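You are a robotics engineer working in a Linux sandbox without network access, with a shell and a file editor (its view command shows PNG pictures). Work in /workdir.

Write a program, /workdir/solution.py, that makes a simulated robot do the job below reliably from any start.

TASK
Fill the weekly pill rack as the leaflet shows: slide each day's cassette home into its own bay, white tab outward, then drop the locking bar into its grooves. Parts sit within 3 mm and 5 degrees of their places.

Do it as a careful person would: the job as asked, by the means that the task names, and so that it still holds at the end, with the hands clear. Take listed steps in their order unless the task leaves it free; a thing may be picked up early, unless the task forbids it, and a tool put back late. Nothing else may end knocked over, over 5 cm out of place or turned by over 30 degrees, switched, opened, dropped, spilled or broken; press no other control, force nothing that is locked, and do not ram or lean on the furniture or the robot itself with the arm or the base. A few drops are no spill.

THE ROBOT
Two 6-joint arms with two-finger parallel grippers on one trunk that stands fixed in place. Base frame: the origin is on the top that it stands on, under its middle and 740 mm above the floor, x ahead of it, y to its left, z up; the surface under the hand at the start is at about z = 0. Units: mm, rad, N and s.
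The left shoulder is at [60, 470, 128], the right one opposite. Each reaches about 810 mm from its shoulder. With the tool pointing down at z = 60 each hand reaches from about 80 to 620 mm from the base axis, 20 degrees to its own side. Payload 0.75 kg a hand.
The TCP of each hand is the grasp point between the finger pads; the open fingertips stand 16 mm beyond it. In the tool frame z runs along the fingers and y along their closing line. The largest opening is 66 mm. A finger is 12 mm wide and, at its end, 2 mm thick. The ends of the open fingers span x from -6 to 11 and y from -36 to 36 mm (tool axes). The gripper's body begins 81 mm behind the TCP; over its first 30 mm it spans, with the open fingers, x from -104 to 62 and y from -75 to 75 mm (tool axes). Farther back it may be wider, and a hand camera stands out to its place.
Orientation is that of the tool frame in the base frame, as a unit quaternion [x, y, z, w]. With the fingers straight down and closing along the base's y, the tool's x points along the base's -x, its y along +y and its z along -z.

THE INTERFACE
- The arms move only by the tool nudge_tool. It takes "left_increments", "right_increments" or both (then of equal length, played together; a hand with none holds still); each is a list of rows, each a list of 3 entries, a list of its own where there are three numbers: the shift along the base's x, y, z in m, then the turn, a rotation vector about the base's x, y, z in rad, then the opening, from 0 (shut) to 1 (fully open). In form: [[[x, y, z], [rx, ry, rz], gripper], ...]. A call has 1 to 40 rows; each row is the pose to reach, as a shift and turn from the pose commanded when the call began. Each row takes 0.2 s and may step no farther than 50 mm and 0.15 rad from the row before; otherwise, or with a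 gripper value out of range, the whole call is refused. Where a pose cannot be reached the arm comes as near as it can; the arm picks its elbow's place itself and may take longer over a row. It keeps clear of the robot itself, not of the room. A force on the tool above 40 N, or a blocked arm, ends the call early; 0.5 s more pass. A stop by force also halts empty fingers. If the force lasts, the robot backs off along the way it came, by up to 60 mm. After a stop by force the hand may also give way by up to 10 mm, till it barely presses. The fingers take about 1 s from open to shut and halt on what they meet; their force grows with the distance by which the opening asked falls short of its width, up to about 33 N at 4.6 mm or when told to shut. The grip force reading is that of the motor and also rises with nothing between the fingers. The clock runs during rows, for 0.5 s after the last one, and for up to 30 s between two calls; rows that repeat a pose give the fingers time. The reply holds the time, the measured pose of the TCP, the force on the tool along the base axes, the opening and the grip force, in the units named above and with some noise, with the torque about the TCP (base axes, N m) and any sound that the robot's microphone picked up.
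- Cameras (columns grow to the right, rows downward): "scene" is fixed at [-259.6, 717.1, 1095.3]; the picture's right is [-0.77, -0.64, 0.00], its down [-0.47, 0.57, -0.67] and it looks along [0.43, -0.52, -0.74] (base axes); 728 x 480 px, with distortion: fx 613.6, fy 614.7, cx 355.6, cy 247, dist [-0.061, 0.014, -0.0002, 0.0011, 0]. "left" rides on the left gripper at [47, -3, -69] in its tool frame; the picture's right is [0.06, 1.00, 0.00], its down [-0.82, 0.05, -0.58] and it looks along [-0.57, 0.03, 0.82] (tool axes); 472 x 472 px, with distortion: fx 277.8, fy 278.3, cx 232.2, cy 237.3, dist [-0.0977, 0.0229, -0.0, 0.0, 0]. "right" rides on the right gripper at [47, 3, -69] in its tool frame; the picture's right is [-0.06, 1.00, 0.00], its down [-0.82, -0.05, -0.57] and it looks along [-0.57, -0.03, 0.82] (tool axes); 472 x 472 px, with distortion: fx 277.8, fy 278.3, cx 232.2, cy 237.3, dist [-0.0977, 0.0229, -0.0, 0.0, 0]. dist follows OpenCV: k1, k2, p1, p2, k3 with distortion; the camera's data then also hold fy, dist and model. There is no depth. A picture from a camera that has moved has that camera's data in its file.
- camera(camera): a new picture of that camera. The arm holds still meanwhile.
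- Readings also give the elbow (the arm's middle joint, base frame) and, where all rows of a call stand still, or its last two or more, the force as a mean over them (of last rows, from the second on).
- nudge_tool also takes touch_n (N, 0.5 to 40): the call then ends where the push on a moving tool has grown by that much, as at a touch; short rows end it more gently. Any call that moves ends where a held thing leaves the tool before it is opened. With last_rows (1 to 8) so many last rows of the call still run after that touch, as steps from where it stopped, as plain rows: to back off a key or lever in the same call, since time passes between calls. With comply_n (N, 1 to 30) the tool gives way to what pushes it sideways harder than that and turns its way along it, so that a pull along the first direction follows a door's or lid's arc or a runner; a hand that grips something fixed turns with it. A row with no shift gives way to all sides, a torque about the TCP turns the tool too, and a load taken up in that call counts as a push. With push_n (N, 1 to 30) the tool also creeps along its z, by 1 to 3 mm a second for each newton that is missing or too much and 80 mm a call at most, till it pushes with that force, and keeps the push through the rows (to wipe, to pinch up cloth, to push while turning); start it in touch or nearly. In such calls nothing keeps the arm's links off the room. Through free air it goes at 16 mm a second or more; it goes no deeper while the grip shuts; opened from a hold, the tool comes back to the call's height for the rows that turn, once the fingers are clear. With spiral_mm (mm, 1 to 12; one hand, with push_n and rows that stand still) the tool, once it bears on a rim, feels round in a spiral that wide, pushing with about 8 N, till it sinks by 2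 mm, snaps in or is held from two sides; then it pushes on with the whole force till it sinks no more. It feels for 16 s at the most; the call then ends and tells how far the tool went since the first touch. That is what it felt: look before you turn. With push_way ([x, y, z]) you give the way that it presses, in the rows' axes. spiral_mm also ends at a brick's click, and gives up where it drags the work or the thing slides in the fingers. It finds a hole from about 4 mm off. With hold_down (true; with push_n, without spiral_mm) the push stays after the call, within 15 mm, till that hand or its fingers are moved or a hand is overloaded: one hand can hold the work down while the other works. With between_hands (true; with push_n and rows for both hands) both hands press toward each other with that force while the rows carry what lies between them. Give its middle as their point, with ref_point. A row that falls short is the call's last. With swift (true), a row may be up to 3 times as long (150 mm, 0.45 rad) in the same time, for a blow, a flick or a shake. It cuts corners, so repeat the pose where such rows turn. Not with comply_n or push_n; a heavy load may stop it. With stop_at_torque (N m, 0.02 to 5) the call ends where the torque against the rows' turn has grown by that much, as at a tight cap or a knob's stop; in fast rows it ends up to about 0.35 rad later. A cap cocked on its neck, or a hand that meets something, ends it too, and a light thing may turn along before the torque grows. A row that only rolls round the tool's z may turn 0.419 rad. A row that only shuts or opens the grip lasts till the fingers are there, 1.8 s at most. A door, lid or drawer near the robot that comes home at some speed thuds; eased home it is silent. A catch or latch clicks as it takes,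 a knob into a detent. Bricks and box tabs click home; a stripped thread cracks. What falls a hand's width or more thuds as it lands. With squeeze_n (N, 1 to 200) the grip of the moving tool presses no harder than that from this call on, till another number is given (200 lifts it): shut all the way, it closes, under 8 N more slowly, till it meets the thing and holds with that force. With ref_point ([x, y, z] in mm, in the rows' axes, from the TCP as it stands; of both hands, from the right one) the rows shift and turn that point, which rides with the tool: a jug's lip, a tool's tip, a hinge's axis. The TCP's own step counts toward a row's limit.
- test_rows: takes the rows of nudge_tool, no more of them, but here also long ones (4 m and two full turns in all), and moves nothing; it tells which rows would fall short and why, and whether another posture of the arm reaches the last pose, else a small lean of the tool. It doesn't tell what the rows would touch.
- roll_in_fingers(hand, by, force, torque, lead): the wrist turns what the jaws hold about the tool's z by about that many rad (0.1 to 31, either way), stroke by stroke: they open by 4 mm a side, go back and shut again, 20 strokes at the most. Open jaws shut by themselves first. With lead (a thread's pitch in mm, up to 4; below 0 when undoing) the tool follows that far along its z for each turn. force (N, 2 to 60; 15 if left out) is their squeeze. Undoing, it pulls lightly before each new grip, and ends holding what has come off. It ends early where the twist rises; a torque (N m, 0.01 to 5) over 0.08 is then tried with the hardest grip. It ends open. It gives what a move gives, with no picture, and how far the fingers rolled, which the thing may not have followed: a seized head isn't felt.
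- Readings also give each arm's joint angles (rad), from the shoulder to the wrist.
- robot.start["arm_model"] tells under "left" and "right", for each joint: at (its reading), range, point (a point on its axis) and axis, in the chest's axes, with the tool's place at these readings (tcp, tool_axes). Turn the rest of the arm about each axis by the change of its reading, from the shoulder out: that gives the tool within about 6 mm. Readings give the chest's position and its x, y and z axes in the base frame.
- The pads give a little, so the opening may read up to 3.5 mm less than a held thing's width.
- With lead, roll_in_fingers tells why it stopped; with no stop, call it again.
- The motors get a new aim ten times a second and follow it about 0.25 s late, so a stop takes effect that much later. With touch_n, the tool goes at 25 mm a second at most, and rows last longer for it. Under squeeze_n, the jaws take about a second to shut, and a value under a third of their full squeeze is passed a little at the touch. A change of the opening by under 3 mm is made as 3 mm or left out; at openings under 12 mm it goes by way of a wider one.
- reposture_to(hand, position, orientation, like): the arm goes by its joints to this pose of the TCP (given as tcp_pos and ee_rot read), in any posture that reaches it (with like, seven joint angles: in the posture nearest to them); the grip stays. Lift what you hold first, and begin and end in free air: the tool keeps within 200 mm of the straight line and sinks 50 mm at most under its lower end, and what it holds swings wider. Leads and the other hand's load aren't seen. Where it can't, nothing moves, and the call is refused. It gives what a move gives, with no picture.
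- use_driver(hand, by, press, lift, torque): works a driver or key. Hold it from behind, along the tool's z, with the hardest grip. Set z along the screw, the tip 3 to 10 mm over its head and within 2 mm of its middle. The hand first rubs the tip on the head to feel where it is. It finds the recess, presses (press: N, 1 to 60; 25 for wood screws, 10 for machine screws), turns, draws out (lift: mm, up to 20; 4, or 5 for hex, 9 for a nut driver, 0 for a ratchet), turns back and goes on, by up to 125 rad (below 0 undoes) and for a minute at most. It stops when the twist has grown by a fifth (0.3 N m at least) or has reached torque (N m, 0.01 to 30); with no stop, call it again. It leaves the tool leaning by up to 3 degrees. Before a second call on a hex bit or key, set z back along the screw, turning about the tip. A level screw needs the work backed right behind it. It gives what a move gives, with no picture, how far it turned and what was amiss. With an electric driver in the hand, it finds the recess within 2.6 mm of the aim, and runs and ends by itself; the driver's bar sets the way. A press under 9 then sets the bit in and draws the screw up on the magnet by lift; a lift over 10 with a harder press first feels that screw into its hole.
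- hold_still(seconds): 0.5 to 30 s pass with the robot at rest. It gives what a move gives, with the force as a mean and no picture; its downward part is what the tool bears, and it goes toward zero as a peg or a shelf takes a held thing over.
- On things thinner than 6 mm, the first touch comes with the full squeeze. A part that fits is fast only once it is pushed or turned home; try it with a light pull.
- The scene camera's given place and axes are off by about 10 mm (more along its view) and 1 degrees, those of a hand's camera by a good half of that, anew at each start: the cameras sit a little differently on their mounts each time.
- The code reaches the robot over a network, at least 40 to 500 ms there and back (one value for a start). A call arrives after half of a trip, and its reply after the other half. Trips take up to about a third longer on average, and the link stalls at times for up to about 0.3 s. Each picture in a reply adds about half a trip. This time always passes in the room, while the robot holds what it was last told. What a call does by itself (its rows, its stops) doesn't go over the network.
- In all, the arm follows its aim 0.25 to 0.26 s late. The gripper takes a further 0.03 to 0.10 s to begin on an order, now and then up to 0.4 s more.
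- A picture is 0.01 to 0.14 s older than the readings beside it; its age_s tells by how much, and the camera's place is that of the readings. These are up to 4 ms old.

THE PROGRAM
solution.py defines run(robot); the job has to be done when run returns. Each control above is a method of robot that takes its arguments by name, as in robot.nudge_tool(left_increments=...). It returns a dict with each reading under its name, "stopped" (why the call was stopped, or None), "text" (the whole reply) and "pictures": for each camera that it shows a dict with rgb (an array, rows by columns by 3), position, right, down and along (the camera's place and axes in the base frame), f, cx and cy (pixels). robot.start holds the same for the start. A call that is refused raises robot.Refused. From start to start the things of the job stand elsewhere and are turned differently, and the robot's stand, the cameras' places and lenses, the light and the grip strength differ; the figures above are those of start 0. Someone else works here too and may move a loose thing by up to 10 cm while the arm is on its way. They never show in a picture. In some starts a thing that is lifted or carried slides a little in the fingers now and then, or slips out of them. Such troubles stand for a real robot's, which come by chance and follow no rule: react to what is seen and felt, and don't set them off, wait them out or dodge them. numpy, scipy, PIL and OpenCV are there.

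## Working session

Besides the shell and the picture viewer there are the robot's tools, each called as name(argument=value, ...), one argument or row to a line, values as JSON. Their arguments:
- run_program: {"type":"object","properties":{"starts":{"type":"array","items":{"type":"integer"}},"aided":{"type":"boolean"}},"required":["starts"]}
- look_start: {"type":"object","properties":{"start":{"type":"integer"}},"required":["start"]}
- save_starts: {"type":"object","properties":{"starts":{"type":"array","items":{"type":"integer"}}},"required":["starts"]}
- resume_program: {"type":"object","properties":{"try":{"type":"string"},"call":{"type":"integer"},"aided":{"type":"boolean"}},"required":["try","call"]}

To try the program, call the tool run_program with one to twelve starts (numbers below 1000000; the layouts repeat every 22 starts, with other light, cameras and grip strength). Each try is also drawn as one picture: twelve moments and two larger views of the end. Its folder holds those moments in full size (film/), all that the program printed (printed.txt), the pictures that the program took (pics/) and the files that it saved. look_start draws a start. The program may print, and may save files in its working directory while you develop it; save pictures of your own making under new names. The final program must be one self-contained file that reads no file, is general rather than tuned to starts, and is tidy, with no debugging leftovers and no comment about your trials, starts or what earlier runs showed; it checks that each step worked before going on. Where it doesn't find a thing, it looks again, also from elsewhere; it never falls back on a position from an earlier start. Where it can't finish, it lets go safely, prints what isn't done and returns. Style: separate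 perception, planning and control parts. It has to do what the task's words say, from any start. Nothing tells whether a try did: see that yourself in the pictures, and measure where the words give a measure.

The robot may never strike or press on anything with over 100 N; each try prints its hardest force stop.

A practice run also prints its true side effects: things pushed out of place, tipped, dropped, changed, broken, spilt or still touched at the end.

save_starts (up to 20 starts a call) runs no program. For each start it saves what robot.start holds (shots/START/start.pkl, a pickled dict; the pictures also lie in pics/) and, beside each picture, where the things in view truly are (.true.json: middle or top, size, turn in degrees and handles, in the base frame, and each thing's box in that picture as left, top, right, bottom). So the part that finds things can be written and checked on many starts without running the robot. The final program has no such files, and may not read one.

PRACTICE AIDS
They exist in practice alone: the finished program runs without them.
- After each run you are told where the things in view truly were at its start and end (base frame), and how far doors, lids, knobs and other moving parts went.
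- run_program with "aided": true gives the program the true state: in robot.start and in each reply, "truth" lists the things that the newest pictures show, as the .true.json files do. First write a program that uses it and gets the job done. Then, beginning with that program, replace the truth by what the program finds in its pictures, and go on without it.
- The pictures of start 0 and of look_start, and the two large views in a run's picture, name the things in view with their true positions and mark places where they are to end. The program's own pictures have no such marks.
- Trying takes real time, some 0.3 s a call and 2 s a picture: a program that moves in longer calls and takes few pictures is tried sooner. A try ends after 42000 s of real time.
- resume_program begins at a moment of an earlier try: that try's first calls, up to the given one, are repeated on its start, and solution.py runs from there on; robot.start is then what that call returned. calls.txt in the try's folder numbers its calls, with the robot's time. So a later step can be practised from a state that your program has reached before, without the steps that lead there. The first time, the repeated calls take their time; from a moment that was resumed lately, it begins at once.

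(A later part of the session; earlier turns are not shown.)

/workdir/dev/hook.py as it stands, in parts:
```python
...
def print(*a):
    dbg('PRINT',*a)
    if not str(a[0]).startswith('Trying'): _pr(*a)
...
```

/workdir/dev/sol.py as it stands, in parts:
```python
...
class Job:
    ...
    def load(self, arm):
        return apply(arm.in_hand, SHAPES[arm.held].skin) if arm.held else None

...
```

View /workdir/v/a.png

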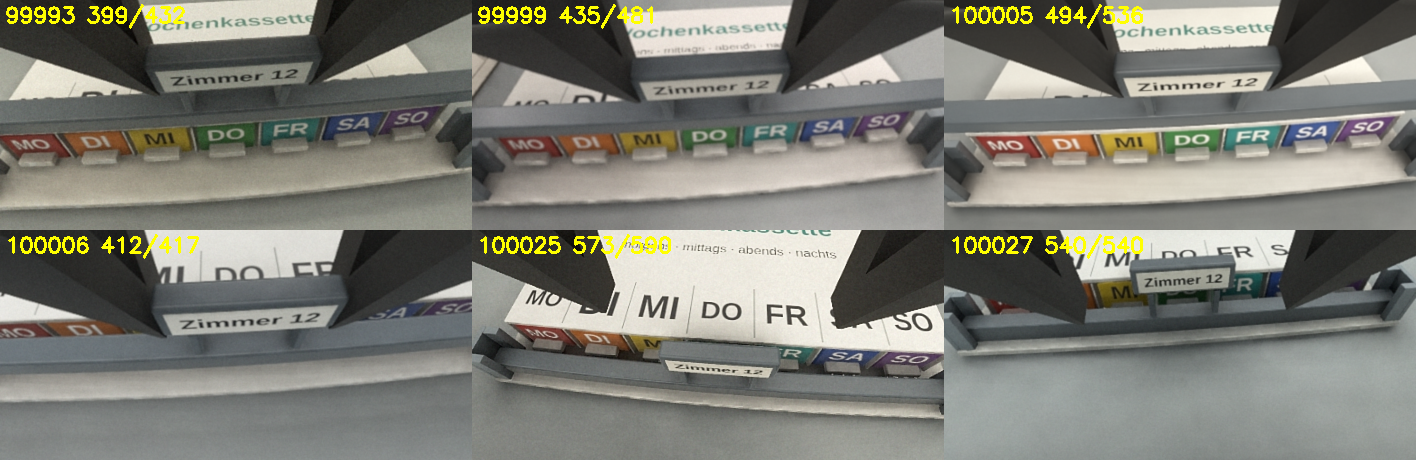

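```bash
cd /workdir && python - <<'E'
import glob,cv2,numpy as np,json
L=[l.split() for l in open('runs/035_start100025/calls.txt')]
s=''.join('C' if 'camera' in l else 'n' for l in L)
i=s.find('CnnnnCnCnnnnCnCnnnnCnC'); k=s[:i].count('C')
f=sorted(glob.glob('runs/035_start100025/pics/*.png')); off=len(f)-s.count('C'); print(i,k,off)
T=[]
for x in [sorted(glob.glob('runs/035_start100006/pics/*.png'))[-1]]+[f[k+off+j] for j in (2,3,4,6,7)]:
    im=cv2.imread(x)[::-1,::-1][130:440].copy(); cv2.putText(im,x.split('/')[-1],(5,22),0,0.7,(0,255,255),2); T.append(im)
    print(x.split('/')[-1],json.load(open(x[:-3]+'json'))['position'])
cv2.imwrite('v/a.png',np.vstack([np.hstack(T[i:i+3]) for i in (0,3)]))
E
```

```text
324 74 3
417_right.png [302.4, -96.0, 174.5]
378_left.png [431.0, 31.1, 118.9]
383_left.png [379.9, 5.0, 116.2]
385_left.png [434.9, 36.1, 121.6]
392_left.png [431.8, 33.5, 118.1]
404_left.png [385.9, 10.5, 117.5]
```

View /workdir/v/a.png

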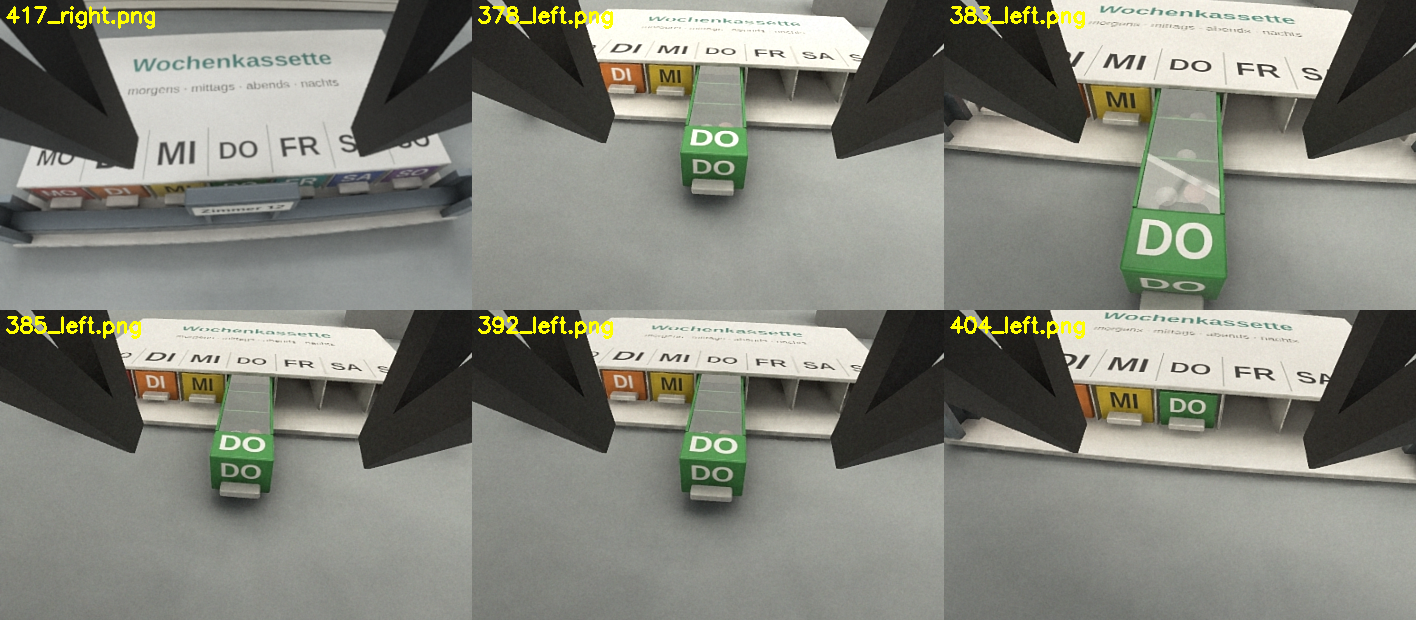

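```bash
cd /workdir && python - <<'E'
import numpy as np
# start: rack x y yaw | day index (7 = bar) x y yaw
D="""220 405 8 -78|0 393 105 -78|1 400 73 -78|2 406 41 -78|3 412 10 -78|4 419 -21 -79|5 425 -52 -79|6 432 -84 -78|7 350 -2 -79
221 263 -122 -95|0 279 -26 -95|1 276 -59 -95|2 274 -90 -95|3 270 -123 -95|5 265 -186 -95|6 262 -219 -95|7 208 -116 -95
222 412 -121 -97|0 431 -26 -97|1 427 -58 -97|2 423 -90 -97|4 415 -154 -97|5 412 -186 -97|6 408 -218 -97|7 357 -115 -97
223 347 -91 -86|0 346 5 -85|1 350 -27 -86|2 352 -59 -86|5 359 -155 -86|6 361 -187 -86|7 291 -95 -86
224 217 -122 170|0 311 -145 170|1 280 -140 170|2 248 -135 170|3 216 -129 170|4 185 -124 170|5 152 -118 170|6 121 -113 170|7 227 -67 170
225 281 -76 175|0 376 -92 175|1 344 -90 175|2 312 -87 175|3 280 -84 175|4 249 -81 175|5 216 -78 175|6 184 -75 175|7 286 -20 175
226 411 -189 -79|0 399 -93 -79|1 405 -124 -79|2 412 -156 -79|3 418 -187 -79|4 424 -219 -79|5 430 -250 -79|6 437 -282 -79|7 356 -199 -79
227 417 -96 -99|0 438 -2 -98|1 434 -34 -98|2 429 -66 -99|7 362 -88 -99
228 412 -119 -90|0 420 -22 -90|1 420 -54 -90|2 420 -86 -90|4 420 -150 -90|7 357 -118 -90
229 338 -176 -179|0 435 -181 -179|1 403 -182 -179|2 370 -183 -179|3 338 -183 -179|4 306 -184 -179|5 274 -185 -179|6 242 -186 -179|7 336 -121 -179
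230 301 -69 150|1 353 -108 150|2 325 -92 150|3 297 -76 150|4 270 -60 150|6 214 -28 150|7 328 -21 150
231 294 -162 -162|0 388 -140 -162|1 358 -150 -162|2 327 -160 -162|3 296 -170 -162|4 266 -179 -162|5 235 -189 -162|6 205 -199 -162|7 277 -110 -162
232 394 -148 -89|4 402 -180 -89|5 403 -211 -89|6 404 -244 -89|7 339 -149 -89
233 267 -47 136|0 331 -120 136|1 308 -97 136|2 285 -75 136|3 262 -53 136|4 239 -30 136|5 216 -7 136|6 193 15 136|7 306 -7 136
234 427 -95 -90|0 434 2 -90|1 434 -30 -90|2 434 -63 -90|3 435 -95 -90|4 435 -127 -90|5 435 -159 -90|7 372 -95 -90
235 353 -173 84|7 407 -179 84
236 400 -80 -86|0 400 16 -86|1 403 -16 -86|3 407 -80 -86|4 409 -112 -86|5 412 -143 -86|6 414 -176 -86|7 344 -84 -86
237 383 -88 -87|0 386 9 -87|1 388 -23 -87|2 389 -55 -87|5 394 -151 -87|6 396 -184 -87|7 328 -91 -87
238 391 -30 -93|0 404 66 -93|1 402 34 -93|2 401 2 -93|3 399 -31 -93|4 398 -62 -93|5 396 -95 -93|6 394 -127 -93|7 336 -28 -93
239 401 -83 -92|0 411 14 -92|1 410 -18 -92|3 408 -83 -92|4 407 -115 -92|5 407 -147 -92|6 406 -179 -92|7 345 -81 -92
240 404 -153 -88|0 409 -57 -88|1 410 -89 -88|2 411 -121 -88|3 411 -153 -88|4 412 -185 -88|5 413 -217 -88|6 414 -250 -88|7 348 -155 -88
241 359 -96 -97|0 378 -1 -97|1 374 -33 -97|7 303 -90 -97
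99991 264 -125 -95|0 279 -29 -94|1 277 -62 -94|2 274 -94 -94|3 271 -126 -95|4 269 -158 -95|5 267 -190 -95|6 264 -222 -95|7 209 -121 -94
99993 347 -87 -87|0 349 10 -87|1 351 -22 -86|3 354 -86 -87|4 356 -118 -87|5 358 -151 -87|6 360 -182 -87|7 291 -90 -87
99995 282 -76 174|0 378 -93 174|1 346 -90 174|2 314 -87 174|3 282 -83 174|4 250 -80 174|5 217 -77 174|6 186 -74 174|7 288 -20 174
99999 337 -154 174|0 432 -173 174|1 400 -169 174|3 336 -162 174|4 305 -158 174|5 273 -155 174|6 240 -151 174|7 343 -100 174
100000 301 -79 149|0 380 -135 149|1 353 -118 149|2 325 -102 149|3 298 -85 149|4 270 -69 149|5 243 -52 149|6 215 -36 149|7 330 -31 149
100003 255 -46 127|0 309 -127 127|1 289 -101 127|2 269 -76 127|3 250 -50 127|4 230 -26 127|5 210 0 128|6 191 25 128|7 300 -13 127
100005 370 -176 88|7 425 -179 88
100006 398 -85 -85|0 398 12 -85|1 401 -20 -85|4 408 -116 -85|5 411 -148 -85|6 414 -180 -85|7 343 -89 -85
100025 258 -62 128|1 292 -118 127|2 272 -92 128|3 253 -66 127|4 233 -41 127|5 213 -16 128|7 302 -28 128
100027 371 -176 92|7 426 -174 92"""
E=[]
for l in D.split('\n'):
    h,*P=[list(map(float,p.split())) for p in l.split('|')]; a=np.radians(h[3]); R=np.array([[np.cos(a),-np.sin(a)],[np.sin(a),np.cos(a)]])
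    for k,x,y,w in P: E.append((np.linalg.norm(R.T@(np.array([x,y])-h[1:3])-((0,-55) if k==7 else ((k-3)*32,8))),abs(w-h[3])))
print(len(E),'of',32*8,'parts listed; worst mm, deg:',np.max(E,0).round(1))
E
cmp solution.py runs/035_start100027/solution.py && echo same file; cat runs/03[345]_*/printed.txt | sed -E 's/the (Mon|Tues|Wednes|Thurs|Fri|Satur|Sun)day/a cassette/' | sort | uniq -c; grep -l slipped runs/03[345]_*/printed.txt | wc -l
```

```text
202 of 256 parts listed; worst mm, deg: [2.7 1. ]
same file
     32 The rack is filled and locked.
      8 Trying again: a cassette has to be approached anew.
      5 Trying again: a cassette is not where it was.
     13 Trying again: a cassette slipped out of the fingers.
      2 Trying again: the fingers met something before a push.
      1 Trying again: the locking bar does not show in its place.
9
```

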